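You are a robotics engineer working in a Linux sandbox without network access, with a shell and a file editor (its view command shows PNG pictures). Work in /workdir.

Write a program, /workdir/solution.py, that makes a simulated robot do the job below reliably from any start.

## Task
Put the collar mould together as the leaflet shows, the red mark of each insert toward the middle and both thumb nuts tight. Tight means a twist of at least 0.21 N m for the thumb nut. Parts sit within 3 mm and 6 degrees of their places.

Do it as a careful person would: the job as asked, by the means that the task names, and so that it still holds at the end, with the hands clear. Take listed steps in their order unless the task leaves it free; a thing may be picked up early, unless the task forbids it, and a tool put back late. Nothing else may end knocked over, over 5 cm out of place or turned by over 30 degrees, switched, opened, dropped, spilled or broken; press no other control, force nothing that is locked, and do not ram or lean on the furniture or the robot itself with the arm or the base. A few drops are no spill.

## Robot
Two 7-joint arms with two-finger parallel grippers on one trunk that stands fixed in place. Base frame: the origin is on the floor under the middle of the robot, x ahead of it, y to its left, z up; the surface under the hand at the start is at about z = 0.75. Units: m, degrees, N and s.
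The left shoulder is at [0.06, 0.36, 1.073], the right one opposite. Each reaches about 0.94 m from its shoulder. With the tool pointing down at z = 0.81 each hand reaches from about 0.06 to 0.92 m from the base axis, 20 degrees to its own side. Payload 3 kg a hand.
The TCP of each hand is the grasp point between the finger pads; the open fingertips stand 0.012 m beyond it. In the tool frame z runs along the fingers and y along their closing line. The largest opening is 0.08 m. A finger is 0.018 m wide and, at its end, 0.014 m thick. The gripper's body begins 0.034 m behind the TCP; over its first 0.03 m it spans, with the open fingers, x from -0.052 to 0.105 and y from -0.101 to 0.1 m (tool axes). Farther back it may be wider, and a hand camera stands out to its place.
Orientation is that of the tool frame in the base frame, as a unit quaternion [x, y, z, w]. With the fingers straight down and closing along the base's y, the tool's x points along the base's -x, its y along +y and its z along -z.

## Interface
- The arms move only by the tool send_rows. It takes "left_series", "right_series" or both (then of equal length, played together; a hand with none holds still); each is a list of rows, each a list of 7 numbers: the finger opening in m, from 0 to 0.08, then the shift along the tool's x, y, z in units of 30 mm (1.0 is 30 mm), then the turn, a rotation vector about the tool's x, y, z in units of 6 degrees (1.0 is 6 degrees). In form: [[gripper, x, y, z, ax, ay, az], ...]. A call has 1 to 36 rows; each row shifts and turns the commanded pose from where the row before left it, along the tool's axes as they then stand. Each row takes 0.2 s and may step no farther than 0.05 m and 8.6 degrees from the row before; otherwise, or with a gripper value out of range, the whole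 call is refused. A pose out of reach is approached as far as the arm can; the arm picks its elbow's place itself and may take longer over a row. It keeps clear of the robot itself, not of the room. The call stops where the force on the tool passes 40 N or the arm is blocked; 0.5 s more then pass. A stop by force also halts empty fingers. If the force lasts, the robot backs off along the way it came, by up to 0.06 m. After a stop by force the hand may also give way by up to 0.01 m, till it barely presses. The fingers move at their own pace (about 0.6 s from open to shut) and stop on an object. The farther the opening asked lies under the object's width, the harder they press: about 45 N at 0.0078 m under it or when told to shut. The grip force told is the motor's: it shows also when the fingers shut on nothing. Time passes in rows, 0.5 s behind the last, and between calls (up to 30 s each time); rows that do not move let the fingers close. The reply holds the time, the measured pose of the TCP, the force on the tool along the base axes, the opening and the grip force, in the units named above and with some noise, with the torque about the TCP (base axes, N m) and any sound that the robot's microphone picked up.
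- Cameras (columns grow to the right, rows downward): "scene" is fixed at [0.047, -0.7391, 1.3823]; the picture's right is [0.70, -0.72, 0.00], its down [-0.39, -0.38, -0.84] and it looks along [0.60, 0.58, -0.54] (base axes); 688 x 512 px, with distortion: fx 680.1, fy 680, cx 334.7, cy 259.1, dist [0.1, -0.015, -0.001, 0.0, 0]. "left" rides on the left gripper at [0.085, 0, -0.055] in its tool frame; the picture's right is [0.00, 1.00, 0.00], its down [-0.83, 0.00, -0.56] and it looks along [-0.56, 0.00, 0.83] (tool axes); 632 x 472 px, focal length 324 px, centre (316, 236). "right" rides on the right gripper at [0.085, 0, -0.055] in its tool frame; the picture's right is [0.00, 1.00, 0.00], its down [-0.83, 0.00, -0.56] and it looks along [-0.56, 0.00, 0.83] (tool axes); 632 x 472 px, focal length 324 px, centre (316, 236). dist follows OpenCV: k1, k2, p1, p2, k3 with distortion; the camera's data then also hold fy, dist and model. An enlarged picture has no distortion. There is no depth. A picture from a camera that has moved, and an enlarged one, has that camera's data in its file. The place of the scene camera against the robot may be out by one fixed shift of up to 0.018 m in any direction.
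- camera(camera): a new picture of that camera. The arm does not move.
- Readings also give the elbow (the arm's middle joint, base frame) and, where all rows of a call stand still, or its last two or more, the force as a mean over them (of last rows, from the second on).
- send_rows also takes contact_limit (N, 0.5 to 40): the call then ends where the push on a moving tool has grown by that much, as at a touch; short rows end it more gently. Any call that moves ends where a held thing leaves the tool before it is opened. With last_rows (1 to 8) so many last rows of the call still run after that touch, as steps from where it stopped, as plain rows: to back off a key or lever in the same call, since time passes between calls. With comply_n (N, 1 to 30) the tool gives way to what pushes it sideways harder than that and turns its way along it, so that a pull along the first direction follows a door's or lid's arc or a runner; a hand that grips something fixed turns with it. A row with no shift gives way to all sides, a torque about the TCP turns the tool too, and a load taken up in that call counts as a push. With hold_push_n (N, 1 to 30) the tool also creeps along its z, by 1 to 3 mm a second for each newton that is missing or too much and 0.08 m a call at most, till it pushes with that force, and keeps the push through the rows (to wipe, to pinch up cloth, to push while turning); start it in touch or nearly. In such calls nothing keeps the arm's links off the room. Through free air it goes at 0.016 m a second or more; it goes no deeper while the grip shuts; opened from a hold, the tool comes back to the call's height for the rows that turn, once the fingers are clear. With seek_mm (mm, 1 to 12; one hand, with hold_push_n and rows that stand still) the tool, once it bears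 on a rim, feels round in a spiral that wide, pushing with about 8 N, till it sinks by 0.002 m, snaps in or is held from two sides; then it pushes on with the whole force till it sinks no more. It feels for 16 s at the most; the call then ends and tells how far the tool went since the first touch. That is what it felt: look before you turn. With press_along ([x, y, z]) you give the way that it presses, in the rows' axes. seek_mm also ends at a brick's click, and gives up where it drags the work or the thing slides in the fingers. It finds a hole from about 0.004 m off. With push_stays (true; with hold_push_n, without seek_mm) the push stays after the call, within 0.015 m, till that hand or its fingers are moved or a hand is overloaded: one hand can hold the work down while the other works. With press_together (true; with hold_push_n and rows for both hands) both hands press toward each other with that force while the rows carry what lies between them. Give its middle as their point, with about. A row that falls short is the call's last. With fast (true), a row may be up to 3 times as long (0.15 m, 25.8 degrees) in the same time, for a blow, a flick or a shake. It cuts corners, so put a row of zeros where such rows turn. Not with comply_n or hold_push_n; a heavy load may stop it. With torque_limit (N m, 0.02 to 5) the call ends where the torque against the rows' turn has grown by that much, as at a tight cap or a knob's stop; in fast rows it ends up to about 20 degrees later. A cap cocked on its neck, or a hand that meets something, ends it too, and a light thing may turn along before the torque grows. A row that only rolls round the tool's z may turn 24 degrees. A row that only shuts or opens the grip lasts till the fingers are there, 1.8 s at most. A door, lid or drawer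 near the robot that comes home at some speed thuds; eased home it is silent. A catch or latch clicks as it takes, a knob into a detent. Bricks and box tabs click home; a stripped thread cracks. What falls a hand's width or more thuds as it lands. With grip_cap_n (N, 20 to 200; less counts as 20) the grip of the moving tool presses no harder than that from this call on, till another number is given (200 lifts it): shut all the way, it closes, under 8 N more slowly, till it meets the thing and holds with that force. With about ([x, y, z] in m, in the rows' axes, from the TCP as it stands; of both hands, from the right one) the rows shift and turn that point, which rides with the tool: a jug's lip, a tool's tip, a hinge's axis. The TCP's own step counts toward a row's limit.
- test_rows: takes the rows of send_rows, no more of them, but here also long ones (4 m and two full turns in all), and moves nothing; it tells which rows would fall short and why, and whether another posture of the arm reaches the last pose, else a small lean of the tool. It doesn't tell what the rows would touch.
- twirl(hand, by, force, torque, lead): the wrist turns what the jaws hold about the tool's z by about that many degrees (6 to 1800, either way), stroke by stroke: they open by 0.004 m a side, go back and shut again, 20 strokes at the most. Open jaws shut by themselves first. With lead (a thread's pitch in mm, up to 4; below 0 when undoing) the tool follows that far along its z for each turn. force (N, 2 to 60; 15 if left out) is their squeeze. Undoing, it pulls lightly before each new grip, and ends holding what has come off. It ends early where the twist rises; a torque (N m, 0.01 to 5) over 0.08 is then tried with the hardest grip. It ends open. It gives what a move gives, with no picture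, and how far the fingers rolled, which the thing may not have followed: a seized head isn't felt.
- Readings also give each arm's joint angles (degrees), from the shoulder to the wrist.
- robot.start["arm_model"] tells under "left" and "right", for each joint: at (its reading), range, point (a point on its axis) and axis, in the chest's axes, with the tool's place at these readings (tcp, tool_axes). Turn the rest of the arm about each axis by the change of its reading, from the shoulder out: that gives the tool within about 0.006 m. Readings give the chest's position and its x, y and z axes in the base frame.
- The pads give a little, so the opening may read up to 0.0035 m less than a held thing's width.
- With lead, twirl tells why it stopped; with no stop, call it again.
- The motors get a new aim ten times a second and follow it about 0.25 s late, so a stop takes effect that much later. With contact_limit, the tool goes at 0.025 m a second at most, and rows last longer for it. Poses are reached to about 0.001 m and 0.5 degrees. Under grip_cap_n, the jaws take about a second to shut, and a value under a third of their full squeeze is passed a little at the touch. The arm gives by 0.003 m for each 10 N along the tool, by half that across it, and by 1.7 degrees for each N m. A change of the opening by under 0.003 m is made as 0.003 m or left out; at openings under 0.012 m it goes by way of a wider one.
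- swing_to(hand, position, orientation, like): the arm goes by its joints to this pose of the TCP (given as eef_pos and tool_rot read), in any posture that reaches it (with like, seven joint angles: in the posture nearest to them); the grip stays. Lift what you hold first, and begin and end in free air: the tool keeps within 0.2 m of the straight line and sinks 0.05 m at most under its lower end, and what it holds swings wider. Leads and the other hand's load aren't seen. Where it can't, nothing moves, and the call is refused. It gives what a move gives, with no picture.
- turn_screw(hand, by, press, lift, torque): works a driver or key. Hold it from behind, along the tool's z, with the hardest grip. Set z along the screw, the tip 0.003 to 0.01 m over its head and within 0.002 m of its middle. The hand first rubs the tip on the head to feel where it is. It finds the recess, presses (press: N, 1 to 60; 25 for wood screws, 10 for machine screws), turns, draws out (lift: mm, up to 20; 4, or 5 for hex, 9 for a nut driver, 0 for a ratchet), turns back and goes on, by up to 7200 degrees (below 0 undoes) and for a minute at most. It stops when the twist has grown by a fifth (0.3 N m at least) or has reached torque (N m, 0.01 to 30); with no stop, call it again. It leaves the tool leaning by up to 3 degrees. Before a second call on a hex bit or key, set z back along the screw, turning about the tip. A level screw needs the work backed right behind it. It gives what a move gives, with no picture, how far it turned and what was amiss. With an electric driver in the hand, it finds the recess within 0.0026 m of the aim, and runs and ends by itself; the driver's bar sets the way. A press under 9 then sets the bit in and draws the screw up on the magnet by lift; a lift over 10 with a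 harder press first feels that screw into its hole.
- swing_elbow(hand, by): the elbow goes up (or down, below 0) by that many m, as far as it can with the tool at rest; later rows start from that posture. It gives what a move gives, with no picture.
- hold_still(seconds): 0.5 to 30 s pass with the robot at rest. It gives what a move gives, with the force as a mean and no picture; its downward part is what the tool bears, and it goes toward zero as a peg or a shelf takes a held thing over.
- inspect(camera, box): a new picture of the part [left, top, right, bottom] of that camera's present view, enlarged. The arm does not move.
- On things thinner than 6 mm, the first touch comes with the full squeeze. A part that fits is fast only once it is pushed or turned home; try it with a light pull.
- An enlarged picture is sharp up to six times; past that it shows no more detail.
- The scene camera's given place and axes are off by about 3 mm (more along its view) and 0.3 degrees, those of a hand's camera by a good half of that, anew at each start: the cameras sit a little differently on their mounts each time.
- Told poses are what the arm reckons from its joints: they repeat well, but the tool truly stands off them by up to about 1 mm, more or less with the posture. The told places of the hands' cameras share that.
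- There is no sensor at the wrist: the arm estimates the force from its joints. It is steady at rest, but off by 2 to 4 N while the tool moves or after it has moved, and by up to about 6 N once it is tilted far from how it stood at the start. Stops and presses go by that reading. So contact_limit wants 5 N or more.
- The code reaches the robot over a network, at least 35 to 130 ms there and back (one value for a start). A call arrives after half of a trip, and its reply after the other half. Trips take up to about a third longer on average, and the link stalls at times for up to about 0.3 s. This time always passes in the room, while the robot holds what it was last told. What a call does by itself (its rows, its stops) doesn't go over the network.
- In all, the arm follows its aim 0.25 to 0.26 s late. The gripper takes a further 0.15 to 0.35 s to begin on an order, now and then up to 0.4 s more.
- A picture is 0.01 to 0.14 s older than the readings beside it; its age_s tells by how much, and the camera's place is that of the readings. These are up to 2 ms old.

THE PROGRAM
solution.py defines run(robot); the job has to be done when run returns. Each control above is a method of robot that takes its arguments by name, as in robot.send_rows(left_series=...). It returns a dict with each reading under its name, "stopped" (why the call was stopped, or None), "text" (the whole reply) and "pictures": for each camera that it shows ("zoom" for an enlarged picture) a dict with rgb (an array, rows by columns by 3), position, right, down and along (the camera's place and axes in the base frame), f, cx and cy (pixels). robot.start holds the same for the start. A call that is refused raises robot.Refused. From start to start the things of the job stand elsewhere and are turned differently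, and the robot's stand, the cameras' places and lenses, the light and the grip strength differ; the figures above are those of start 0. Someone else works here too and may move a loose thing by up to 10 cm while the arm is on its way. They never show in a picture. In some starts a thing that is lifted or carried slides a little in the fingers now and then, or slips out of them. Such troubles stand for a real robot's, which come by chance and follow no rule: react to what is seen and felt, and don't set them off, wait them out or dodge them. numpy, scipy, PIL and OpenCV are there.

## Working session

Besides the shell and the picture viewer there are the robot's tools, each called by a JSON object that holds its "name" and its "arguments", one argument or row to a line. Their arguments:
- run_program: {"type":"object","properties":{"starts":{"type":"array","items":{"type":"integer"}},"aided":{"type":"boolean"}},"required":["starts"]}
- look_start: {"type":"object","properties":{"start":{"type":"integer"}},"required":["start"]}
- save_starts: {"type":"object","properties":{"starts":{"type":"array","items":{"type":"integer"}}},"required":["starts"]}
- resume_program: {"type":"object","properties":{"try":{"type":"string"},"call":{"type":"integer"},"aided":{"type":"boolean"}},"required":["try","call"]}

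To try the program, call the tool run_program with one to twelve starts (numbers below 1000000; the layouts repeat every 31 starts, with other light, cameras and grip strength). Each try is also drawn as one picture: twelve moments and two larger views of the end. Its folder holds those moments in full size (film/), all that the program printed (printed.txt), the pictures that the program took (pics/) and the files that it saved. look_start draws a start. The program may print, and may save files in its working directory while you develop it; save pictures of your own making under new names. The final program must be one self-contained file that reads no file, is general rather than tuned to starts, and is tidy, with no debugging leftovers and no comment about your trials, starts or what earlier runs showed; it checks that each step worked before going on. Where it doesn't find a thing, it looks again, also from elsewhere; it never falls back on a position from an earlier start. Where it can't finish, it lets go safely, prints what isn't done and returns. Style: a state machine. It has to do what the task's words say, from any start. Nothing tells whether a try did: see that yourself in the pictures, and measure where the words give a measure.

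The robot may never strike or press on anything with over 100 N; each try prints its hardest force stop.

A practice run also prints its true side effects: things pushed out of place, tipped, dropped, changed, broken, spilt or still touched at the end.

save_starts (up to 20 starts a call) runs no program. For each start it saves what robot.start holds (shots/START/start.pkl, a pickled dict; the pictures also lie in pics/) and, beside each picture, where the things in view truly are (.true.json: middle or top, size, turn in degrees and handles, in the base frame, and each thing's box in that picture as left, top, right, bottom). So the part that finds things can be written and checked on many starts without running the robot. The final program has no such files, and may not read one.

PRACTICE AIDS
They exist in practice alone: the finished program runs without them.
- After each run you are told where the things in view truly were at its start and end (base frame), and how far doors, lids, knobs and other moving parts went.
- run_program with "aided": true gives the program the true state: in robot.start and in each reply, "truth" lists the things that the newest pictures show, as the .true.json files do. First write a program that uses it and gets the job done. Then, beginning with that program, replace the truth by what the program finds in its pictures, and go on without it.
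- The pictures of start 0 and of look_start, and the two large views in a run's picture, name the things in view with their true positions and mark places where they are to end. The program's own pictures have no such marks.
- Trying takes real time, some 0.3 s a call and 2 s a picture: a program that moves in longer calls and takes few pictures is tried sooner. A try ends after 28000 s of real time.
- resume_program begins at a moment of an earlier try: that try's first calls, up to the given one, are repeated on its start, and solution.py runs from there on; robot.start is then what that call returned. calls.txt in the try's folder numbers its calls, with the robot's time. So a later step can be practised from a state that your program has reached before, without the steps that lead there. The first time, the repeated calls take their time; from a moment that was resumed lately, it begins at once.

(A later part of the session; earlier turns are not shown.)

{"name": "run_program", "arguments": {
  "starts": [31,32,33,34,35,36,37,38,39,40,41,42],
  "aided": true
}}

```text
start 31: the program ran to its end; ended at 4 s after 6 calls; force stops 0; side effects: none; picture: runs/009_start31/film.png
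truly, at the start (base frame, m): mould base middle [0.618, -0.021, 0.785], turned -171.0 degrees; cavity insert middle [0.708, 0.147, 0.763], turned -9.0 degrees; core pin middle [0.574, -0.21, 0.774], turned -67.0 degrees; guide pin middle [0.652, -0.431, 0.77], turned 163.0 degrees; cavity insert middle [0.631, 0.192, 0.763], turned 97.0 degrees; core pin middle [0.59, -0.246, 0.774], turned -67.0 degrees; guide pin middle [0.73, -0.332, 0.77], turned 75.0 degrees; cover plate middle [0.522, 0.239, 0.756], turned -98.0 degrees; sprue bush middle [0.617, -0.54, 0.761], turned -39.0 degrees; thumb nut middle [0.493, -0.287, 0.759], turned 87.0 degrees; thumb nut middle [0.603, -0.449, 0.759], turned -137.0 degrees; pin block middle [0.607, -0.288, 0.758], turned -67.0 degrees; leaflet middle [0.865, -0.107, 0.883], turned -91.0 degrees
truly, at the end (base frame, m): mould base middle [0.618, -0.021, 0.785], turned -171.0 degrees; cavity insert middle [0.708, 0.147, 0.763], turned -9.0 degrees; core pin middle [0.574, -0.21, 0.774], turned -67.0 degrees; guide pin middle [0.652, -0.431, 0.77], turned 163.0 degrees; cavity insert middle [0.631, 0.192, 0.763], turned 97.0 degrees; core pin middle [0.59, -0.246, 0.774], turned -67.0 degrees; guide pin middle [0.73, -0.332, 0.77], turned 75.0 degrees; cover plate middle [0.522, 0.239, 0.756], turned -98.0 degrees; sprue bush middle [0.617, -0.54, 0.761], turned -39.0 degrees; thumb nut middle [0.493, -0.287, 0.759], turned 87.0 degrees; thumb nut middle [0.603, -0.449, 0.759], turned -137.0 degrees; pin block middle [0.607, -0.288, 0.758], turned -67.0 degrees; leaflet middle [0.865, -0.107, 0.883], turned -91.0 degrees
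front 0.4380000000000003
[-0.3 -0.6  0.5] [0.168, 0.3361, 1.3799] None 2.0
[ 0.6  0.2 -0.3] [0.1892, -0.3279, 1.371] None 2.0
[-0.2  0.4 -0.2] [0.2022, 0.285, 1.3569] None 3.6
[-0.4 -0.4 -0.4] [0.1411, -0.363, 1.3891] None 3.6

start 32: the program ran to its end; ended at 4 s after 6 calls; force stops 0; side effects: none; picture: runs/009_start32/film.png
truly, at the start (base frame, m): mould base middle [0.757, -0.129, 0.785], turned -24.0 degrees; cavity insert middle [0.893, 0.178, 0.763], turned 28.0 degrees; core pin middle [0.725, -0.272, 0.774], turned -88.0 degrees; guide pin middle [0.666, -0.25, 0.77], turned 82.0 degrees; cavity insert middle [0.914, 0.303, 0.763], turned 92.0 degrees; core pin middle [0.726, -0.311, 0.774], turned -88.0 degrees; guide pin middle [0.86, -0.286, 0.77], turned 148.0 degrees; cover plate middle [0.7, 0.228, 0.756], turned -111.0 degrees; sprue bush middle [0.812, -0.27, 0.761], turned 1.0 degrees; thumb nut middle [0.651, -0.325, 0.759], turned 162.0 degrees; thumb nut middle [0.856, -0.391, 0.759], turned 17.0 degrees; pin block middle [0.727, -0.356, 0.758], turned -88.0 degrees
truly, at the end (base frame, m): mould base middle [0.757, -0.129, 0.785], turned -24.0 degrees; cavity insert middle [0.893, 0.178, 0.763], turned 28.0 degrees; core pin middle [0.725, -0.272, 0.774], turned -88.0 degrees; guide pin middle [0.666, -0.25, 0.77], turned 82.0 degrees; cavity insert middle [0.914, 0.303, 0.763], turned 92.0 degrees; core pin middle [0.726, -0.311, 0.774], turned -88.0 degrees; guide pin middle [0.86, -0.286, 0.77], turned 148.0 degrees; cover plate middle [0.7, 0.228, 0.756], turned -111.0 degrees; sprue bush middle [0.812, -0.27, 0.761], turned 1.0 degrees; thumb nut middle [0.651, -0.325, 0.759], turned 162.0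 degrees; thumb nut middle [0.856, -0.391, 0.759], turned 17.0 degrees; pin block middle [0.727, -0.356, 0.758], turned -88.0 degrees; leaflet middle [1.009, -0.08, 0.883], turned -90.0 degrees
front 0.5920000000000004
[-0.1  0.4  0.2] [0.2769, 0.3221, 1.3139] None 1.8
[ 0.1 -0.1 -0.4] [0.292, -0.3071, 1.2972] None 1.8
[-0.6  0.7 -0.5] [0.2978, 0.2521, 1.269] None 3.5
[0.1 0.1 0.2] [0.2509, -0.37, 1.337] None 3.5

start 33: the program ran to its end; ended at 4 s after 6 calls; force stops 0; side effects: none; picture: runs/009_start33/film.png
truly, at the start (base frame, m): mould base middle [0.694, -0.025, 0.785], turned -82.0 degrees; cavity insert middle [0.557, 0.062, 0.763], turned -110.0 degrees; core pin middle [0.741, -0.191, 0.774], turned -91.0 degrees; guide pin middle [0.671, -0.332, 0.77], turned 153.0 degrees; cavity insert middle [0.845, 0.257, 0.763], turned 34.0 degrees; core pin middle [0.74, -0.23, 0.774], turned -91.0 degrees; guide pin middle [0.537, 0.002, 0.77], turned -120.0 degrees; cover plate middle [0.583, 0.24, 0.756], turned -97.0 degrees; sprue bush middle [0.559, -0.164, 0.761], turned 164.0 degrees; thumb nut middle [0.61, -0.337, 0.759], turned -155.0 degrees; thumb nut middle [0.66, -0.43, 0.759], turned -117.0 degrees; pin block middle [0.739, -0.275, 0.758], turned -91.0 degrees; leaflet middle [0.897, -0.053, 0.883], turned -91.0 degrees
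truly, at the end (base frame, m): mould base middle [0.694, -0.025, 0.785], turned -82.0 degrees; cavity insert middle [0.557, 0.062, 0.763], turned -110.0 degrees; core pin middle [0.741, -0.191, 0.774], turned -91.0 degrees; guide pin middle [0.671, -0.332, 0.77], turned 153.0 degrees; cavity insert middle [0.845, 0.257, 0.763], turned 34.0 degrees; core pin middle [0.74, -0.23, 0.774], turned -91.0 degrees; guide pin middle [0.537, 0.002, 0.77], turned -120.0 degrees; cover plate middle [0.583, 0.24, 0.756], turned -97.0 degrees; sprue bush middle [0.559, -0.164, 0.761], turned 164.0 degrees; thumb nut middle [0.61, -0.337, 0.759], turned -155.0 degrees; thumb nut middle [0.66, -0.43, 0.759], turned -117.0 degrees
front 0.27200000000000013
[ 0.2  0.3 -0.4] [0.0131, 0.365, 1.396] None 1.9
[-0.5 -0.1 -0.6] [0.036, -0.3459, 1.3981] None 1.9
[-0.4  0.1 -0.2] [0.0769, 0.326, 1.397] None 3.9
[-0.3 -0.4  0.1] [-0.0261, -0.368, 1.388] None 3.9

start 34: the program ran to its end; ended at 4 s after 6 calls; force stops 0; side effects: none; picture: runs/009_start34/film.png
truly, at the start (base frame, m): mould base middle [0.672, -0.081, 0.785], turned -90.0 degrees; cavity insert middle [0.561, -0.081, 0.763], turned -19.0 degrees; core pin middle [0.685, -0.272, 0.774], turned -90.0 degrees; guide pin middle [0.742, -0.415, 0.77], turned 92.0 degrees; cavity insert middle [0.697, 0.126, 0.763], turned -121.0 degrees; core pin middle [0.685, -0.311, 0.774], turned -90.0 degrees; guide pin middle [0.827, -0.366, 0.77], turned 14.0 degrees; cover plate middle [0.773, 0.293, 0.756], turned 26.0 degrees; sprue bush middle [0.763, -0.181, 0.761], turned 80.0 degrees; thumb nut middle [0.604, -0.24, 0.759], turned -23.0 degrees; thumb nut middle [0.537, -0.378, 0.759],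 turned -35.0 degrees; pin block middle [0.685, -0.356, 0.758], turned -90.0 degrees
truly, at the end (base frame, m): mould base middle [0.672, -0.081, 0.785], turned -90.0 degrees; cavity insert middle [0.561, -0.081, 0.763], turned -19.0 degrees; core pin middle [0.685, -0.272, 0.774], turned -90.0 degrees; guide pin middle [0.742, -0.415, 0.77], turned 92.0 degrees; cavity insert middle [0.697, 0.126, 0.763], turned -121.0 degrees; core pin middle [0.685, -0.311, 0.774], turned -90.0 degrees; guide pin middle [0.827, -0.366, 0.77], turned 14.0 degrees; cover plate middle [0.773, 0.293, 0.756], turned 26.0 degrees; sprue bush middle [0.763, -0.181, 0.761], turned 80.0 degrees; thumb nut middle [0.604, -0.24, 0.759], turned -23.0 degrees; thumb nut middle [0.537, -0.378, 0.759], turned -35.0 degrees; pin block middle [0.685, -0.356, 0.758], turned -90.0 degrees; leaflet middle [0.913, -0.086, 0.883], turned -92.0 degrees
front 0.4920000000000003
[-0.3 -0.7 -0.4] [0.2161, 0.329, 1.3582] None 2.0
[ 0.2 -0.2 -0.2] [0.235, -0.3239, 1.346] None 2.0
[-0.4 -0.6 -0.1] [0.2439, 0.272, 1.328] None 4.0
[-0.4 -0.3 -0.2] [0.1899, -0.3691, 1.372] None 4.0

start 35: the program ran to its end; ended at 4 s after 6 calls; force stops 0; side effects: none; picture: runs/009_start35/film.png
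truly, at the start (base frame, m): mould base middle [0.597, 0.012, 0.785], turned -35.0 degrees; cavity insert middle [0.633, 0.331, 0.763], turned 50.0 degrees; core pin middle [0.701, -0.209, 0.774], turned -102.0 degrees; guide pin middle [0.609, -0.22, 0.77], turned -16.0 degrees; cavity insert middle [0.56, 0.446, 0.763], turned 66.0 degrees; core pin middle [0.693, -0.247, 0.774], turned -102.0 degrees; guide pin middle [0.628, -0.135, 0.77], turned 113.0 degrees; cover plate middle [0.603, 0.224, 0.756], turned -16.0 degrees; sprue bush middle [0.718, -0.15, 0.761], turned 31.0 degrees; thumb nut middle [0.529, -0.14, 0.759], turned -57.0 degrees; thumb nut middle [0.579, -0.365, 0.759], turned 129.0 degrees; pin block middle [0.683, -0.291, 0.758], turned -102.0 degrees; leaflet middle [0.856, -0.064, 0.883], turned -89.0 degrees
truly, at the end (base frame, m): mould base middle [0.597, 0.012, 0.785], turned -35.0 degrees; cavity insert middle [0.633, 0.331, 0.763], turned 50.0 degrees; core pin middle [0.701, -0.209, 0.774], turned -102.0 degrees; guide pin middle [0.609, -0.22, 0.77], turned -16.0 degrees; cavity insert middle [0.56, 0.446, 0.763], turned 66.0 degrees; core pin middle [0.693, -0.247, 0.774], turned -102.0 degrees; guide pin middle [0.628, -0.135, 0.77], turned 113.0 degrees; cover plate middle [0.603, 0.224, 0.756], turned -16.0 degrees; sprue bush middle [0.718, -0.15, 0.761], turned 31.0 degrees; thumb nut middle [0.529, -0.14, 0.759], turned -57.0 degrees; thumb nut middle [0.579, -0.365, 0.759], turned 129.0 degrees; pin block middle [0.683, -0.291, 0.758], turned -102.0 degrees
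front 0.23200000000000012
[ 0.5  0.2 -0.4] [-0.0261, 0.375, 1.3879] None 2.0
[-0.2  0.3 -0.2] [-0.0019, -0.3539, 1.3941] None 2.0
[-0.2 -0.3  0. ] [0.045, 0.335, 1.3982] None 3.9
[-0.5 -0.2 -0.4] [-0.07, -0.3699, 1.372] None 3.9

start 36: the program ran to its end; ended at 5 s after 6 calls; force stops 0; side effects: none; picture: runs/009_start36/film.png
truly, at the start (base frame, m): mould base middle [0.59, -0.032, 0.785], turned 101.0 degrees; cavity insert middle [0.667, 0.144, 0.763], turned -167.0 degrees; core pin middle [0.627, -0.196, 0.774], turned -85.0 degrees; guide pin middle [0.788, -0.403, 0.77], turned 153.0 degrees; cavity insert middle [0.802, 0.238, 0.763], turned -16.0 degrees; core pin middle [0.63, -0.235, 0.774], turned -85.0 degrees; guide pin middle [0.559, -0.356, 0.77], turned 161.0 degrees; cover plate middle [0.521, 0.241, 0.756], turned -105.0 degrees; sprue bush middle [0.485, -0.451, 0.761], turned 160.0 degrees; thumb nut middle [0.745, -0.319, 0.759], turned -92.0 degrees; thumb nut middle [0.512, -0.332, 0.759], turned 137.0 degrees; pin block middle [0.634, -0.28, 0.758], turned -85.0 degrees
truly, at the end (base frame, m): mould base middle [0.59, -0.032, 0.785], turned 101.0 degrees; cavity insert middle [0.667, 0.144, 0.763], turned -167.0 degrees; core pin middle [0.627, -0.196, 0.774], turned -85.0 degrees; guide pin middle [0.788, -0.403, 0.77], turned 153.0 degrees; cavity insert middle [0.802, 0.238, 0.763], turned -16.0 degrees; core pin middle [0.63, -0.235, 0.774], turned -85.0 degrees; guide pin middle [0.559, -0.356, 0.77], turned 161.0 degrees; cover plate middle [0.521, 0.241, 0.756], turned -105.0 degrees; sprue bush middle [0.485, -0.451, 0.761], turned 160.0 degrees; thumb nut middle [0.745, -0.319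, 0.759], turned -92.0 degrees; thumb nut middle [0.512, -0.332, 0.759], turned 137.0 degrees; pin block middle [0.634, -0.28, 0.758], turned -85.0 degrees; leaflet middle [0.848, -0.028, 0.883], turned -84.0 degrees
front 0.4380000000000003
[-0.2 -0.7 -0.1] [0.1671, 0.333, 1.3798] None 2.5
[-0.   0.2  0. ] [0.1861, -0.325, 1.3721] None 2.5
[-0.2  1.2 -0.4] [0.198, 0.279, 1.358] None 5.0
[0.4 2.3 0. ] [0.1399, -0.3631, 1.39] None 5.0

start 37: the program ran to its end; ended at 4 s after 6 calls; force stops 0; side effects: none; picture: runs/009_start37/film.png
truly, at the start (base frame, m): mould base middle [0.743, 0.004, 0.785], turned -90.0 degrees; cavity insert middle [0.61, -0.011, 0.763], turned 177.0 degrees; core pin middle [0.741, -0.16, 0.774], turned -79.0 degrees; guide pin middle [0.798, -0.272, 0.77], turned 45.0 degrees; cavity insert middle [0.711, 0.285, 0.763], turned 118.0 degrees; core pin middle [0.748, -0.199, 0.774], turned -79.0 degrees; guide pin middle [0.79, -0.38, 0.77], turned -113.0 degrees; cover plate middle [0.611, 0.203, 0.756], turned -93.0 degrees; sprue bush middle [0.661, -0.411, 0.761], turned 58.0 degrees; thumb nut middle [0.607, -0.07, 0.759], turned 15.0 degrees; thumb nut middle [0.641, -0.353, 0.759], turned -103.0 degrees; pin block middle [0.757, -0.243, 0.758], turned -79.0 degrees
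truly, at the end (base frame, m): mould base middle [0.743, 0.004, 0.785], turned -90.0 degrees; cavity insert middle [0.61, -0.011, 0.763], turned 177.0 degrees; core pin middle [0.741, -0.16, 0.774], turned -79.0 degrees; guide pin middle [0.798, -0.272, 0.77], turned 45.0 degrees; cavity insert middle [0.711, 0.285, 0.763], turned 118.0 degrees; core pin middle [0.748, -0.199, 0.774], turned -79.0 degrees; guide pin middle [0.79, -0.38, 0.77], turned -113.0 degrees; cover plate middle [0.611, 0.203, 0.756], turned -93.0 degrees; sprue bush middle [0.661, -0.411, 0.761], turned 58.0 degrees; thumb nut middle [0.607, -0.07, 0.759], turned 15.0 degrees; thumb nut middle [0.641, -0.353, 0.759], turned -103.0 degrees; pin block middle [0.757, -0.243, 0.758], turned -79.0 degrees; leaflet middle [0.944, -0.121, 0.883], turned -84.0 degrees
front 0.5400000000000004
[-0.9 -0.4  0.5] [0.2589, 0.3291, 1.33] None 1.8
[ 0.1 -0.1  0. ] [0.274, -0.31, 1.314] None 1.8
[-0.7 -2.  -0.1] [0.2831, 0.262, 1.2901] None 3.8
[-0.9 -0.8 -0.7] [0.2332, -0.368, 1.3499] None 3.8

start 38: the program ran to its end; ended at 5 s after 6 calls; force stops 0; side effects: none; picture: runs/009_start38/film.png
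truly, at the start (base frame, m): mould base middle [0.657, 0.048, 0.785], turned -80.0 degrees; cavity insert middle [0.754, 0.269, 0.763], turned -12.0 degrees; core pin middle [0.632, -0.146, 0.774], turned -88.0 degrees; guide pin middle [0.771, 0.096, 0.77], turned -17.0 degrees; cavity insert middle [0.663, 0.275, 0.763], turned 77.0 degrees; core pin middle [0.633, -0.185, 0.774], turned -88.0 degrees; guide pin middle [0.539, -0.239, 0.77], turned -99.0 degrees; cover plate middle [0.569, 0.308, 0.756], turned 91.0 degrees; sprue bush middle [0.539, -0.022, 0.761], turned 146.0 degrees; thumb nut middle [0.791, -0.208, 0.759], turned 165.0 degrees; thumb nut middle [0.717, -0.328, 0.759], turned -146.0 degrees; pin block middle [0.634, -0.23, 0.758], turned -88.0 degrees
truly, at the end (base frame, m): mould base middle [0.657, 0.048, 0.785], turned -80.0 degrees; cavity insert middle [0.754, 0.269, 0.763], turned -12.0 degrees; core pin middle [0.632, -0.146, 0.774], turned -88.0 degrees; guide pin middle [0.771, 0.096, 0.77], turned -17.0 degrees; cavity insert middle [0.663, 0.275, 0.763], turned 77.0 degrees; core pin middle [0.633, -0.185, 0.774], turned -88.0 degrees; guide pin middle [0.539, -0.239, 0.77], turned -99.0 degrees; cover plate middle [0.569, 0.308, 0.756], turned 91.0 degrees; sprue bush middle [0.539, -0.022, 0.761], turned 146.0 degrees; thumb nut middle [0.791, -0.208, 0.759], turned 165.0 degrees; thumb nut middle [0.717, -0.328, 0.759], turned -146.0 degrees; pin block middle [0.634, -0.23, 0.758], turned -88.0 degrees; leaflet middle [0.906, 0.061, 0.883], turned -92.0 degrees
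front 0.4880000000000003
[-0.6 -0.6  1.1] [0.212, 0.3311, 1.3609] None 2.2
[ 0.1 -0.7  0.1] [0.228, -0.317, 1.35] None 2.2
[-0.   2.1  1.1] [0.2401, 0.2759, 1.3321] None 4.7
[ 0.7  1.5 -0.8] [0.1879, -0.3641, 1.3741] None 4.7

start 39: the program ran to its end; ended at 4 s after 6 calls; force stops 0; side effects: none; picture: runs/009_start39/film.png
truly, at the start (base frame, m): mould base middle [0.745, -0.02, 0.785], turned -163.0 degrees; cavity insert middle [0.752, 0.147, 0.763], turned 174.0 degrees; core pin middle [0.818, -0.245, 0.774], turned -84.0 degrees; guide pin middle [0.647, -0.31, 0.77], turned -71.0 degrees; cavity insert middle [0.821, 0.366, 0.763], turned -131.0 degrees; core pin middle [0.822, -0.284, 0.774], turned -84.0 degrees; guide pin middle [0.746, -0.321, 0.77], turned 62.0 degrees; cover plate middle [0.654, 0.236, 0.756], turned -94.0 degrees; sprue bush middle [0.807, -0.171, 0.761], turned 30.0 degrees; thumb nut middle [0.754, -0.174, 0.759], turned 23.0 degrees; thumb nut middle [0.68, -0.232, 0.759], turned -18.0 degrees; pin block middle [0.826, -0.329, 0.758], turned -84.0 degrees; leaflet middle [1.006, -0.031, 0.883], turned -94.0 degrees
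truly, at the end (base frame, m): mould base middle [0.745, -0.02, 0.785], turned -163.0 degrees; cavity insert middle [0.752, 0.147, 0.763], turned 174.0 degrees; core pin middle [0.818, -0.245, 0.774], turned -84.0 degrees; guide pin middle [0.647, -0.31, 0.77], turned -71.0 degrees; cavity insert middle [0.821, 0.366, 0.763], turned -131.0 degrees; core pin middle [0.822, -0.284, 0.774], turned -84.0 degrees; guide pin middle [0.746, -0.321, 0.77], turned 62.0 degrees; cover plate middle [0.654, 0.236, 0.756], turned -94.0 degrees; sprue bush middle [0.807, -0.171, 0.761], turned 30.0 degrees; thumb nut middle [0.754, -0.174, 0.759], turned 23.0 degrees; thumb nut middle [0.68, -0.232, 0.759], turned -18.0 degrees; pin block middle [0.826, -0.329, 0.758], turned -84.0 degrees; leaflet middle [1.006, -0.031, 0.883], turned -94.0 degrees
front 0.5900000000000004
[-0.9 -0.5  0.5] [0.2773, 0.328, 1.3151] None 1.8
[-0.3  0.6  0.5] [0.292, -0.3052, 1.2959] None 1.8
[-0.3 -1.5 -0.5] [0.3008, 0.2559, 1.2679] None 3.7
[-0.5 -0.6  0.4] [0.2517, -0.37, 1.3369] None 3.7

start 40: the program ran to its end; ended at 5 s after 6 calls; force stops 0; side effects: none; picture: runs/009_start40/film.png
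truly, at the start (base frame, m): mould base middle [0.708, 0.093, 0.785], turned -70.0 degrees; cavity insert middle [0.68, 0.306, 0.763], turned -6.0 degrees; core pin middle [0.68, -0.068, 0.774], turned -94.0 degrees; guide pin middle [0.751, -0.223, 0.77], turned 77.0 degrees; cavity insert middle [0.708, 0.436, 0.763], turned -87.0 degrees; core pin middle [0.677, -0.107, 0.774], turned -94.0 degrees; guide pin middle [0.535, -0.065, 0.77], turned -148.0 degrees; cover plate middle [0.555, 0.402, 0.756], turned -90.0 degrees; sprue bush middle [0.777, -0.181, 0.761], turned 133.0 degrees; thumb nut middle [0.572, 0.162, 0.759], turned 100.0 degrees; thumb nut middle [0.589, -0.106, 0.759], turned 5.0 degrees; pin block middle [0.674, -0.152, 0.758], turned -94.0 degrees; leaflet middle [0.909, 0.12, 0.883], turned -90.0 degrees
truly, at the end (base frame, m): mould base middle [0.708, 0.093, 0.785], turned -70.0 degrees; cavity insert middle [0.68, 0.306, 0.763], turned -6.0 degrees; core pin middle [0.68, -0.068, 0.774], turned -94.0 degrees; guide pin middle [0.751, -0.223, 0.77], turned 77.0 degrees; cavity insert middle [0.708, 0.436, 0.763], turned -87.0 degrees; core pin middle [0.677, -0.107, 0.774], turned -94.0 degrees; guide pin middle [0.535, -0.065, 0.77], turned -148.0 degrees; cover plate middle [0.555, 0.402, 0.756], turned -90.0 degrees; sprue bush middle [0.777, -0.181, 0.761], turned 133.0 degrees; thumb nut middle [0.572, 0.162, 0.759], turned 100.0 degrees; thumb nut middle [0.589, -0.106, 0.759], turned 5.0 degrees; leaflet middle [0.909, 0.12, 0.883], turned -90.0 degrees; pin block middle [0.674, -0.152, 0.758], turned -94.0 degrees
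front 0.4920000000000003
[-0.2 -0.3  0.6] [0.2169, 0.3331, 1.3581] None 2.1
[ 0.1 -0.1  0.2] [0.232, -0.315, 1.347] None 2.1
[0.3 1.5 0.2] [0.246, 0.2779, 1.3281] None 4.8
[0.7 1.8 0.2] [0.1908, -0.364, 1.3719] None 4.8

start 41: the program ran to its end; ended at 3 s after 6 calls; force stops 0; side effects: none; picture: runs/009_start41/film.png
truly, at the start (base frame, m): mould base middle [0.798, 0.057, 0.785], turned -84.0 degrees; cavity insert middle [0.832, 0.324, 0.763], turned -14.0 degrees; core pin middle [0.805, -0.135, 0.774], turned -85.0 degrees; guide pin middle [0.834, -0.092, 0.77], turned -63.0 degrees; cavity insert middle [0.95, 0.416, 0.763], turned 99.0 degrees; core pin middle [0.809, -0.174, 0.774], turned -85.0 degrees; guide pin middle [0.746, -0.353, 0.77], turned -150.0 degrees; cover plate middle [0.646, 0.269, 0.756], turned 88.0 degrees; sprue bush middle [0.637, -0.256, 0.761], turned -168.0 degrees; thumb nut middle [0.664, 0.057, 0.759], turned 128.0 degrees; thumb nut middle [0.655, -0.18, 0.759], turned 85.0 degrees; pin block middle [0.813, -0.219, 0.758], turned -85.0 degrees
truly, at the end (base frame, m): mould base middle [0.798, 0.057, 0.785], turned -84.0 degrees; cavity insert middle [0.832, 0.324, 0.763], turned -14.0 degrees; core pin middle [0.805, -0.135, 0.774], turned -85.0 degrees; guide pin middle [0.834, -0.092, 0.77], turned -63.0 degrees; cavity insert middle [0.95, 0.416, 0.763], turned 99.0 degrees; core pin middle [0.809, -0.174, 0.774], turned -85.0 degrees; guide pin middle [0.746, -0.353, 0.77], turned -150.0 degrees; cover plate middle [0.646, 0.269, 0.756], turned 88.0 degrees; sprue bush middle [0.637, -0.256, 0.761], turned -168.0 degrees; thumb nut middle [0.664, 0.057, 0.759], turned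 128.0 degrees; thumb nut middle [0.655, -0.18, 0.759], turned 85.0 degrees; pin block middle [0.813, -0.219, 0.758], turned -85.0 degrees; leaflet middle [1.007, 0.092, 0.883], turned -87.0 degrees
front 0.5900000000000004
[-0.1  0.1  0.3] [0.2781, 0.329, 1.315] None 1.4
[-0.1 -1.2  0.3] [0.2899, -0.3031, 1.2981] None 1.4
[0.  0.9 0.7] [0.3009, 0.258, 1.2681] None 3.2
[-0.5  0.6  0.4] [0.2509, -0.367, 1.3379] None 3.2

start 42: the program ran to its end; ended at 4 s after 6 calls; force stops 0; side effects: none; picture: runs/009_start42/film.png
truly, at the start (base frame, m): mould base middle [0.808, 0.057, 0.785], turned -74.0 degrees; cavity insert middle [0.843, 0.239, 0.763], turned 49.0 degrees; core pin middle [0.674, -0.158, 0.774], turned -51.0 degrees; guide pin middle [0.836, -0.142, 0.77], turned -77.0 degrees; cavity insert middle [0.781, 0.481, 0.763], turned 15.0 degrees; core pin middle [0.699, -0.188, 0.774], turned -51.0 degrees; guide pin middle [0.652, 0.053, 0.77], turned -26.0 degrees; cover plate middle [0.677, 0.411, 0.756], turned -94.0 degrees; sprue bush middle [0.645, 0.008, 0.761], turned -83.0 degrees; thumb nut middle [0.868, -0.324, 0.759], turned 122.0 degrees; thumb nut middle [0.841, -0.414, 0.759], turned 120.0 degrees; pin block middle [0.727, -0.223, 0.758], turned -51.0 degrees
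truly, at the end (base frame, m): mould base middle [0.808, 0.057, 0.785], turned -74.0 degrees; cavity insert middle [0.843, 0.239, 0.763], turned 49.0 degrees; core pin middle [0.674, -0.158, 0.774], turned -51.0 degrees; guide pin middle [0.836, -0.142, 0.77], turned -77.0 degrees; cavity insert middle [0.781, 0.481, 0.763], turned 15.0 degrees; core pin middle [0.699, -0.188, 0.774], turned -51.0 degrees; guide pin middle [0.652, 0.053, 0.77], turned -26.0 degrees; cover plate middle [0.677, 0.411, 0.756], turned -94.0 degrees; sprue bush middle [0.645, 0.008, 0.761], turned -83.0 degrees; thumb nut middle [0.868, -0.324, 0.759], turned 122.0 degrees; thumb nut middle [0.841, -0.414, 0.759], turned 120.0 degrees; pin block middle [0.727, -0.223, 0.758], turned -51.0 degrees; leaflet middle [1.008, 0.1, 0.883], turned -88.0 degrees
front 0.5860000000000004
[ 0.4 -0.3  0.2] [0.2788, 0.3281, 1.314] None 1.8
[-0.1  0.2 -0.6] [0.291, -0.3019, 1.2961] None 1.8
[-0.5 -0.5 -0.5] [0.3009, 0.2572, 1.268] None 4.2
[-0.1  1.4 -0.5] [0.2519, -0.366, 1.337] None 4.2
```

```bash
cd /workdir; ls -ld --time-style=full-iso runs/*start3? runs/*start4? | cut -c30-
```

```text
 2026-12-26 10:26:12.191442415 +0000 runs/009_start31
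 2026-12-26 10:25:32.479440740 +0000 runs/009_start32
 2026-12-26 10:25:33.359440777 +0000 runs/009_start33
 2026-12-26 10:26:48.495443946 +0000 runs/009_start34
 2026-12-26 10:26:47.463443903 +0000 runs/009_start35
 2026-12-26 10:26:47.695443912 +0000 runs/009_start36
 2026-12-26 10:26:10.195442331 +0000 runs/009_start37
 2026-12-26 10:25:33.075440765 +0000 runs/009_start38
 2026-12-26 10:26:10.099442327 +0000 runs/009_start39
 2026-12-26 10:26:46.523443863 +0000 runs/009_start40
 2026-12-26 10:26:10.207442331 +0000 runs/009_start41
 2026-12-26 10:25:32.567440744 +0000 runs/009_start42
```

```bash
cd /workdir; ls; ls dev runs; cat dev/lib1.py; cat dev/e5.py
```

```text
dev
pics
runs
shots
solution.py
start0
dev:
e1.py
e2.py
e3.py
e4.py
e5.py
e6.py
g1.py
geo.py
lib0.py
lib1.py
mont.py
sheet.py
sheet_left0.png
sheet_left1.png
sheet_left2.png
sheet_left3.png
sheet_right0.png
sheet_right1.png
sheet_right2.png
sheet_right3.png
sheet_scene0.png
sheet_scene1.png
sheet_scene2.png
sheet_scene3.png
t1.py
table.pkl
top.py
truth.py
v.png
v1.png

runs:
003_start1
004_start2
005_start26
006_start0
007_start0
008_start0
009_start31
009_start32
009_start33
009_start34
009_start35
009_start36
009_start37
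009_start38
009_start39
009_start40
009_start41
009_start42
import numpy as np, cv2, pickle
from scipy.spatial.transform import Rotation as Rot
DOWN=np.diag([-1.,1,-1])
def Rz(d): return Rot.from_euler('z',d,degrees=True).as_matrix()
def Ry(d): return Rot.from_euler('y',d,degrees=True).as_matrix()
def ori(yaw,pitch=0): return Rz(yaw)@Ry(-pitch)@DOWN
def wrap(a): return (a+180)%360-180
SH=[]
Z=np.array([0,0,1.])
class A:
    def __init__(s,robot,side):
        s.r=robot; s.side=side; s.g=0.08; s.upd(robot.start); s.sync(); s.yaw=0
    def sync(s): s.cp,s.cR=s.p.copy(),s.R.copy()
    def upd(s,r):
        s.last=r; s.p=np.array(r[s.side+'_eef_pos']); s.R=Rot.from_quat(r[s.side+'_tool_rot']).as_matrix()
    def rows(s,p,R,step=0.03,ang=7):
        p=np.array(p,float); rv=Rot.from_matrix(s.cR.T@R).as_rotvec()
        n=int(max(1,np.ceil(np.linalg.norm(p-s.cp)/step),np.ceil(np.degrees(np.linalg.norm(rv))/ang)))
        out=[]; Rc=s.cR.copy()
        for i in range(n):
            d=Rc.T@(p-s.cp)/n
            out.append([s.g]+list(d/0.03)+list(np.degrees(rv)/n/6))
            Rc=Rc@Rot.from_rotvec(rv/n).as_matrix()
        return [[float(x) for x in r] for r in out]
    def send(s,rows,**kw):
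        for i in range(0,len(rows),36):
            r=s.r.send_rows(**{s.side+'_series':rows[i:i+36]},**kw); s.upd(r)
            if r['stopped']: print('STOP',r['stopped']); break
        s.extra(r)
        return r
    def extra(s,r):
        for k in r:
            if not k.startswith(('left_','right_','chest','left joints','right joints')) and k not in('stopped','text','time','truth','pictures'): print('   >>',k,r[k])
    def move(s,p,R=None,step=0.03,ang=7,tag='',**kw):
        R=s.cR if R is None else R; p=np.array(p,float)
        r=s.send(s.rows(p,R,step,ang),**kw); s.cp,s.cR=p,R
        print(s.side,tag,'z %.1f err'%((s.p[2]-.75)*1e3),np.round((s.p-p)*1e3,1),np.round(np.degrees(Rot.from_matrix(s.R@R.T).as_rotvec()),1),'F',r[s.side+'_ft_force'],'o',r[s.side+'_opening'],'t',r['time'])
        if r['stopped'] or (np.linalg.norm(s.p-p)>0.0015 and np.linalg.norm(r[s.side+'_ft_force'])<4): s.sync()
        return r
    def go(s,p,yaw,pitch=0,**kw):
        while abs(yaw-s.yaw)>150:
            s.yaw+=np.sign(yaw-s.yaw)*100; s.move(s.cp,ori(s.yaw,pitch))
        s.yaw=yaw; return s.move(p,ori(yaw,pitch),**kw)
    def grip(s,g,n=1,**kw):
        s.g=g; r=s.send([[g,0,0,0,0,0,0]]*n,**kw); print('grip',r[s.side+'_opening'],r[s.side+'_grasp_force'],r[s.side+'_ft_force']); return r
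    def pic(s,tag=''):
        r=s.r.camera(camera=s.side); p=r['pictures'][s.side]; SH.append((tag,p,s.p.copy(),s.R.copy(),r.get('truth'))); s.truth=r.get('truth'); return p
    def campose(s):
        ax=s.R@np.array([[0,1,0],[-.8262,0,-.5633],[-.5633,0,.8262]]).T
        return s.p+s.R@[.085,0,-.055],ax
    def zoom(s,pt,rad,tag=''):
        c,ax=s.campose(); q=ax.T@(np.array(pt)-c); u,v=np.array([316,236])+323.7*q[:2]/q[2]; h=max(323.7*rad/q[2],39.4)
        b=[u-h*632/472,v-h,u+h*632/472,v+h]
        b=[int(max(0,b[0])),int(max(0,b[1])),int(min(632,b[2])),int(min(472,b[3]))]
        r=s.r.inspect(camera=s.side,box=b); p=r['pictures']['zoom']; SH.append((tag,p,s.p.copy(),s.R.copy(),r.get('truth'))); s.truth=r.get('truth'); return p
def W(xy,z): return np.array([xy[0],xy[1],0.75+z/1000])
def run(robot):
    try: run2(robot)
    finally: pickle.dump(SH,open('sh.pkl','wb'))
def run2(robot):
    T=robot.start['truth']
    get=lambda n:[t for t in T if t['name']==n]
    L=A(robot,'left'); Rr=A(robot,'right')
    def base():
        r=robot.camera(camera='scene'); b=[t for t in r['truth'] if t['name']=='mould base'][0]
        print('TRUTH',[(t['name'],t['centre'],t['yaw'],t['tilt']) for t in r['truth'] if np.hypot(t['centre'][0]-b['centre'][0],t['centre'][1]-b['centre'][1])<.11])
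        y=(b['yaw']+90)%180-90
        return np.array(b['centre']),y,Rz(y)[:,0]
    def pick(a,c,yaw,z,op,tag):
        a.g=op; a.go(W(c,110),yaw); a.go(W(c,z+35),yaw); a.zoom(W(c,z-10),0.035,tag+' before')
        a.go(W(c,z),yaw,step=0.01); a.zoom(a.p,0.035,tag+' around'); a.grip(0.0); a.go(W(c,110),yaw); a.zoom(a.p+a.R@[0,0,.01],0.035,tag+' held')
    def place(a,c,yaw,zh,zs,op,tag):
        a.go(W(c,110),yaw); a.go(W(c,zh),yaw); a.pic(tag+' hover'); a.zoom(a.p+a.R@[0,0,.025],0.04,tag+' hover')
        a.go(W(c,zs-3),yaw,step=0.003,contact_limit=8,tag='down')
        if a.p[2]>W(c,zs+3)[2]:
            print('seek'); r=a.send([[a.g,0,0,0,0,0,0]]*5,hold_push_n=10,seek_mm=3); print(a.p,r[a.side+'_ft_force']); a.sync()
        a.zoom(a.p+a.R@[0,0,.015],0.04,tag+' down')
        if op: a.grip(op); a.go(W(c,110),yaw)
    Rr.go([0.45,-0.45,0.95],0)
    for t,sg in zip(get('cavity insert'),(1,-1)):
        b,by,e=base()
        yaw=wrap(t['yaw']); yaw2=wrap(by+(180 if sg>0 else 0)); print('yaws',yaw,yaw2)
        if abs(yaw2)>90: yaw,yaw2=wrap(yaw+180),wrap(yaw2+180)
        if yaw>90: yaw-=360
        if yaw<-215: yaw+=180; yaw2-=180
        pick(L,t['centre'],yaw,28,0.06,'insert')
        place(L,b+e*sg*0.037,yaw2,62,44,0.056,'insert')
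    L.go([0.45,0.35,0.95],0)
    for t,sg in zip(get('core pin'),(1,-1)):
        b,by,e=base()
        pick(Rr,t['centre'],t['yaw'],45,0.022,'core')
        place(Rr,b+e*sg*0.037,by,87,57,0.02,'core')
    for t,sg in zip(get('guide pin'),(1,-1)):
        b,by,e=base()
        pick(Rr,t['centre'],0,36,0.026,'guide')
        place(Rr,b+e*sg*0.0745,by,70,52,0.022,'guide')
    Rr.go([0.45,-0.45,0.95],0)
    b,by,e=base(); t=get('cover plate')[0]
    pick(L,t['centre'],t['yaw'],14,0.075,'plate')
    place(L,b,by,90,56,0.07,'plate')
    L.go([0.45,0.35,0.95],0)
    b,by,e=base(); t=get('sprue bush')[0]
    pick(Rr,t['centre'],0,25,0.04,'bush')
    place(Rr,b,by,84,68,0.034,'bush')
    for t,sg in zip(get('thumb nut'),(1,-1)):
        b,by,e=base()
        pick(Rr,t['centre'],0,19,0.046,'nut')
        place(Rr,b+e*sg*0.0995,by,94,85,None,'nut')
        for k in range(5):
            r=robot.twirl(hand='right',by=1800,force=15,torque=0.3,lead=1.25); Rr.upd(r); Rr.sync(); print(r['text'] if k==0 else (Rr.p,r['stopped'],r['time'])); Rr.extra(r)
            Rr.zoom(Rr.p,0.04,'twirled')
            if r['stopped']: break
        Rr.g=0.046; Rr.move(Rr.p+[0,0,.06]); Rr.go(Rr.p,0)
    Rr.go(W(b-[.05,0,0],180),0); Rr.pic('end')
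    base()
```

```bash
cd /workdir; cat dev/e6.py dev/geo.py dev/top.py dev/truth.py dev/mont.py; grep -n "twirl\|swing" runs/008_start0/calls.txt | cut -c1-250; wc -l runs/008_start0/calls.txt
```

```text
def proj(p,X):
    d=X-p['position']; z=d@p['along']; z=np.where(z>0.01,z,np.nan)
    return np.nan_to_num(np.stack([p['cx']+p['f']*(d@p['right'])/z-.5,p['cy']+p['f']*(d@p['down'])/z-.5],-1),nan=-99)
def table(P):
    xs=np.arange(0.1,1.4,.002); ys=np.arange(-.6,.35,.002)
    X=np.stack(np.broadcast_arrays(xs[:,None],ys[None,:],.75),-1); prof=[]
    for c in ('left','right'):
        p=P[c]; uv=proj(p,X).astype(np.float32)
        g=cv2.remap(np.log(p['rgb'][...,1].astype(np.float32)+8),uv[...,0],uv[...,1],cv2.INTER_LINEAR,borderValue=np.nan)
        prof.append(np.clip(g[6:]-g[:-6],-.5,.5))
    d=np.concatenate(prof,1); m=np.nansum(d,1)/(np.isfinite(d).sum(1)+100); x=xs[3:-3]
    return x[np.argmax(m[:-262]-m[262:])]
def run(robot):
    L=A(robot,'left'); Rr=A(robot,'right')
    xf=table(robot.start['pictures']); print('front',xf)
    def both(pl,pr,R):
        a,b=L.rows(pl,R,.048,8),Rr.rows(pr,R,.048,8); n=max(len(a),len(b)); z=[[.08,0,0,0,0,0,0]]
        r=robot.send_rows(left_series=a+z*(n-len(a)),right_series=b+z*(n-len(b)))
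        for h,p in((L,pl),(Rr,pr)):
            h.upd(r); h.cp,h.cR=np.array(p),R; print(np.round((h.p-p)*1e3,1),r[h.side+'_elbow'],r['stopped'],r['time']); h.pic('survey')
    x=min(xf+.16,.72)
    both([x,.24,1.07],[x,-.16,1.07],ori(0,-8))
    both([x-.02,.04,1.07],[x-.02,-.38,1.07],ori(0,-8))
    pickle.dump(SH,open('sh.pkl','wb'))
import pickle, numpy as np, cv2, json
from scipy.spatial.transform import Rotation as Rot
def Rz(d): return Rot.from_euler('z',d,degrees=True).as_matrix()
def proj(p,X):
    d=X-p['position']; z=d@p['along']
    return np.stack([p['cx']+p['f']*(d@p['right'])/z-.5,p['cy']+p['f']*(d@p['down'])/z-.5],-1)
def rect(p,o,ex,ey,xr,yr,s=10000):
    xs=np.arange(xr[0],xr[1],1/s); ys=np.arange(yr[1],yr[0],-1/s)
    X=o+xs[None,:,None]*ex+ys[:,None,None]*ey
    uv=proj(p,X).astype(np.float32)
    im=cv2.remap(p['rgb'],uv[...,0],uv[...,1],cv2.INTER_LINEAR)
    im=np.clip(im*1.5,0,255).astype(np.uint8)
    for k in range(int(np.ceil(xr[0]*200)),int(xr[1]*200)+1):
        u=int(round((k/200-xr[0])*s)); cv2.line(im,(u,0),(u,8),(255,255,0),1)
        if k%2==0: cv2.putText(im,str(k*5),(u-8,20),0,0.4,(255,255,0),1)
        for j in range(int(np.ceil(yr[0]*200)),int(yr[1]*200)+1):
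            v=int(round((yr[1]-j/200)*s)); cv2.circle(im,(u,v),1,(255,255,0),-1)
            if k==int(np.ceil(xr[0]*200)): cv2.putText(im,str(j*5),(2,v+4),0,0.4,(255,255,0),1)
    return im[:,:,::-1]
from geo import *
from truth import *
import sys
def projd(p,X):
    d=X-p['position']; z=d@p['along']; x=(d@p['right'])/z; y=(d@p['down'])/z
    if p.get('dist') is not None:
        k=p['dist']; r2=x*x+y*y; s=1+k[0]*r2+k[1]*r2*r2
        x,y=x*s+2*k[2]*x*y,y*s+k[2]*(r2+2*y*y); x[r2>1]=9
    x[z<=0]=9
    return np.stack([p['cx']+p['f']*x-.5,p['cy']+p['f']*y-.5],-1)
def top(p,z=.75,s=400):
    xs=np.arange(1.3,0.2,-1/s); ys=np.arange(.85,-.7,-1/s)
    X=np.stack(np.broadcast_arrays(xs[:,None],ys[None,:],z),-1)
    uv=projd(p,X).astype(np.float32); im=cv2.remap(p['rgb'],uv[...,0],uv[...,1],cv2.INTER_LINEAR)[:,:,::-1].copy()
    im=np.clip(im*1.4,0,255).astype(np.uint8)
    for x in np.arange(.2,1.3,.1):
        cv2.putText(im,'%.1f'%x,(0,int((1.3-x)*s)),0,.35,(0,255,255))
        for y in np.arange(-.7,.85,.1):
            cv2.circle(im,(int(round((.85-y)*s)),int(round((1.3-x)*s))),1,(0,255,255),-1)
    for y in np.arange(-.7,.85,.1): cv2.putText(im,'%.1f'%y,(int((.85-y)*s)-8,10),0,.35,(0,255,255))
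    return im
if __name__=='__main__':
    ims=[]
    for s in map(int,sys.argv[1:]):
        P=pickle.load(open(f'../shots/{s}/start.pkl','rb'))['pictures']
        ims.append(np.hstack([top(P['scene']),top(P['left']),top(P['left'],0)]))
    cv2.imwrite('v1.png',np.vstack(ims))
import json,numpy as np
def truth(s):
    th={}
    for c in ['scene','left','right']:
        for t in json.load(open(f'/workdir/shots/{s}/pics/000_{c}.true.json'))['things']:
            th[(t['name'],tuple(t['centre']))]=t
    return list(th.values())
import cv2,numpy as np,glob,sys
def mont(files,out='/workdir/dev/v.png',cols=3,w=632,h=472):
    ims=[]
    for f in files:
        im=cv2.imread(f) if isinstance(f,str) else f
        im=cv2.resize(im,(w,h),interpolation=cv2.INTER_AREA)
        if isinstance(f,str): cv2.putText(im,f.split('/')[-1][:-4],(4,16),0,0.5,(0,255,255),1)
        ims.append(im)
    while len(ims)%cols: ims.append(np.zeros_like(ims[0]))
    cv2.imwrite(out,np.vstack([np.hstack(ims[i:i+cols]) for i in range(0,len(ims),cols)]))
if __name__=='__main__':
    d=sys.argv[1]; f=sorted(glob.glob(d+'/pics/*.png'))
    f=[x for x in f if not x.split('/')[-1].startswith('000')]
    a,b=int(sys.argv[2]),int(sys.argv[3]); cols=int(sys.argv[4]) if len(sys.argv)>4 else 3
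    w=min(632,1900//cols)
    mont(f[a:b],cols=cols,w=w,h=w*472//632)
161:161 260.0 s twirl
163:163 325.0 s twirl
165:165 386.3 s twirl
184:184 471.9 s twirl
186:186 537.4 s twirl
188:188 609.0 s twirl
190:190 651.5 s twirl
196 runs/008_start0/calls.txt
```

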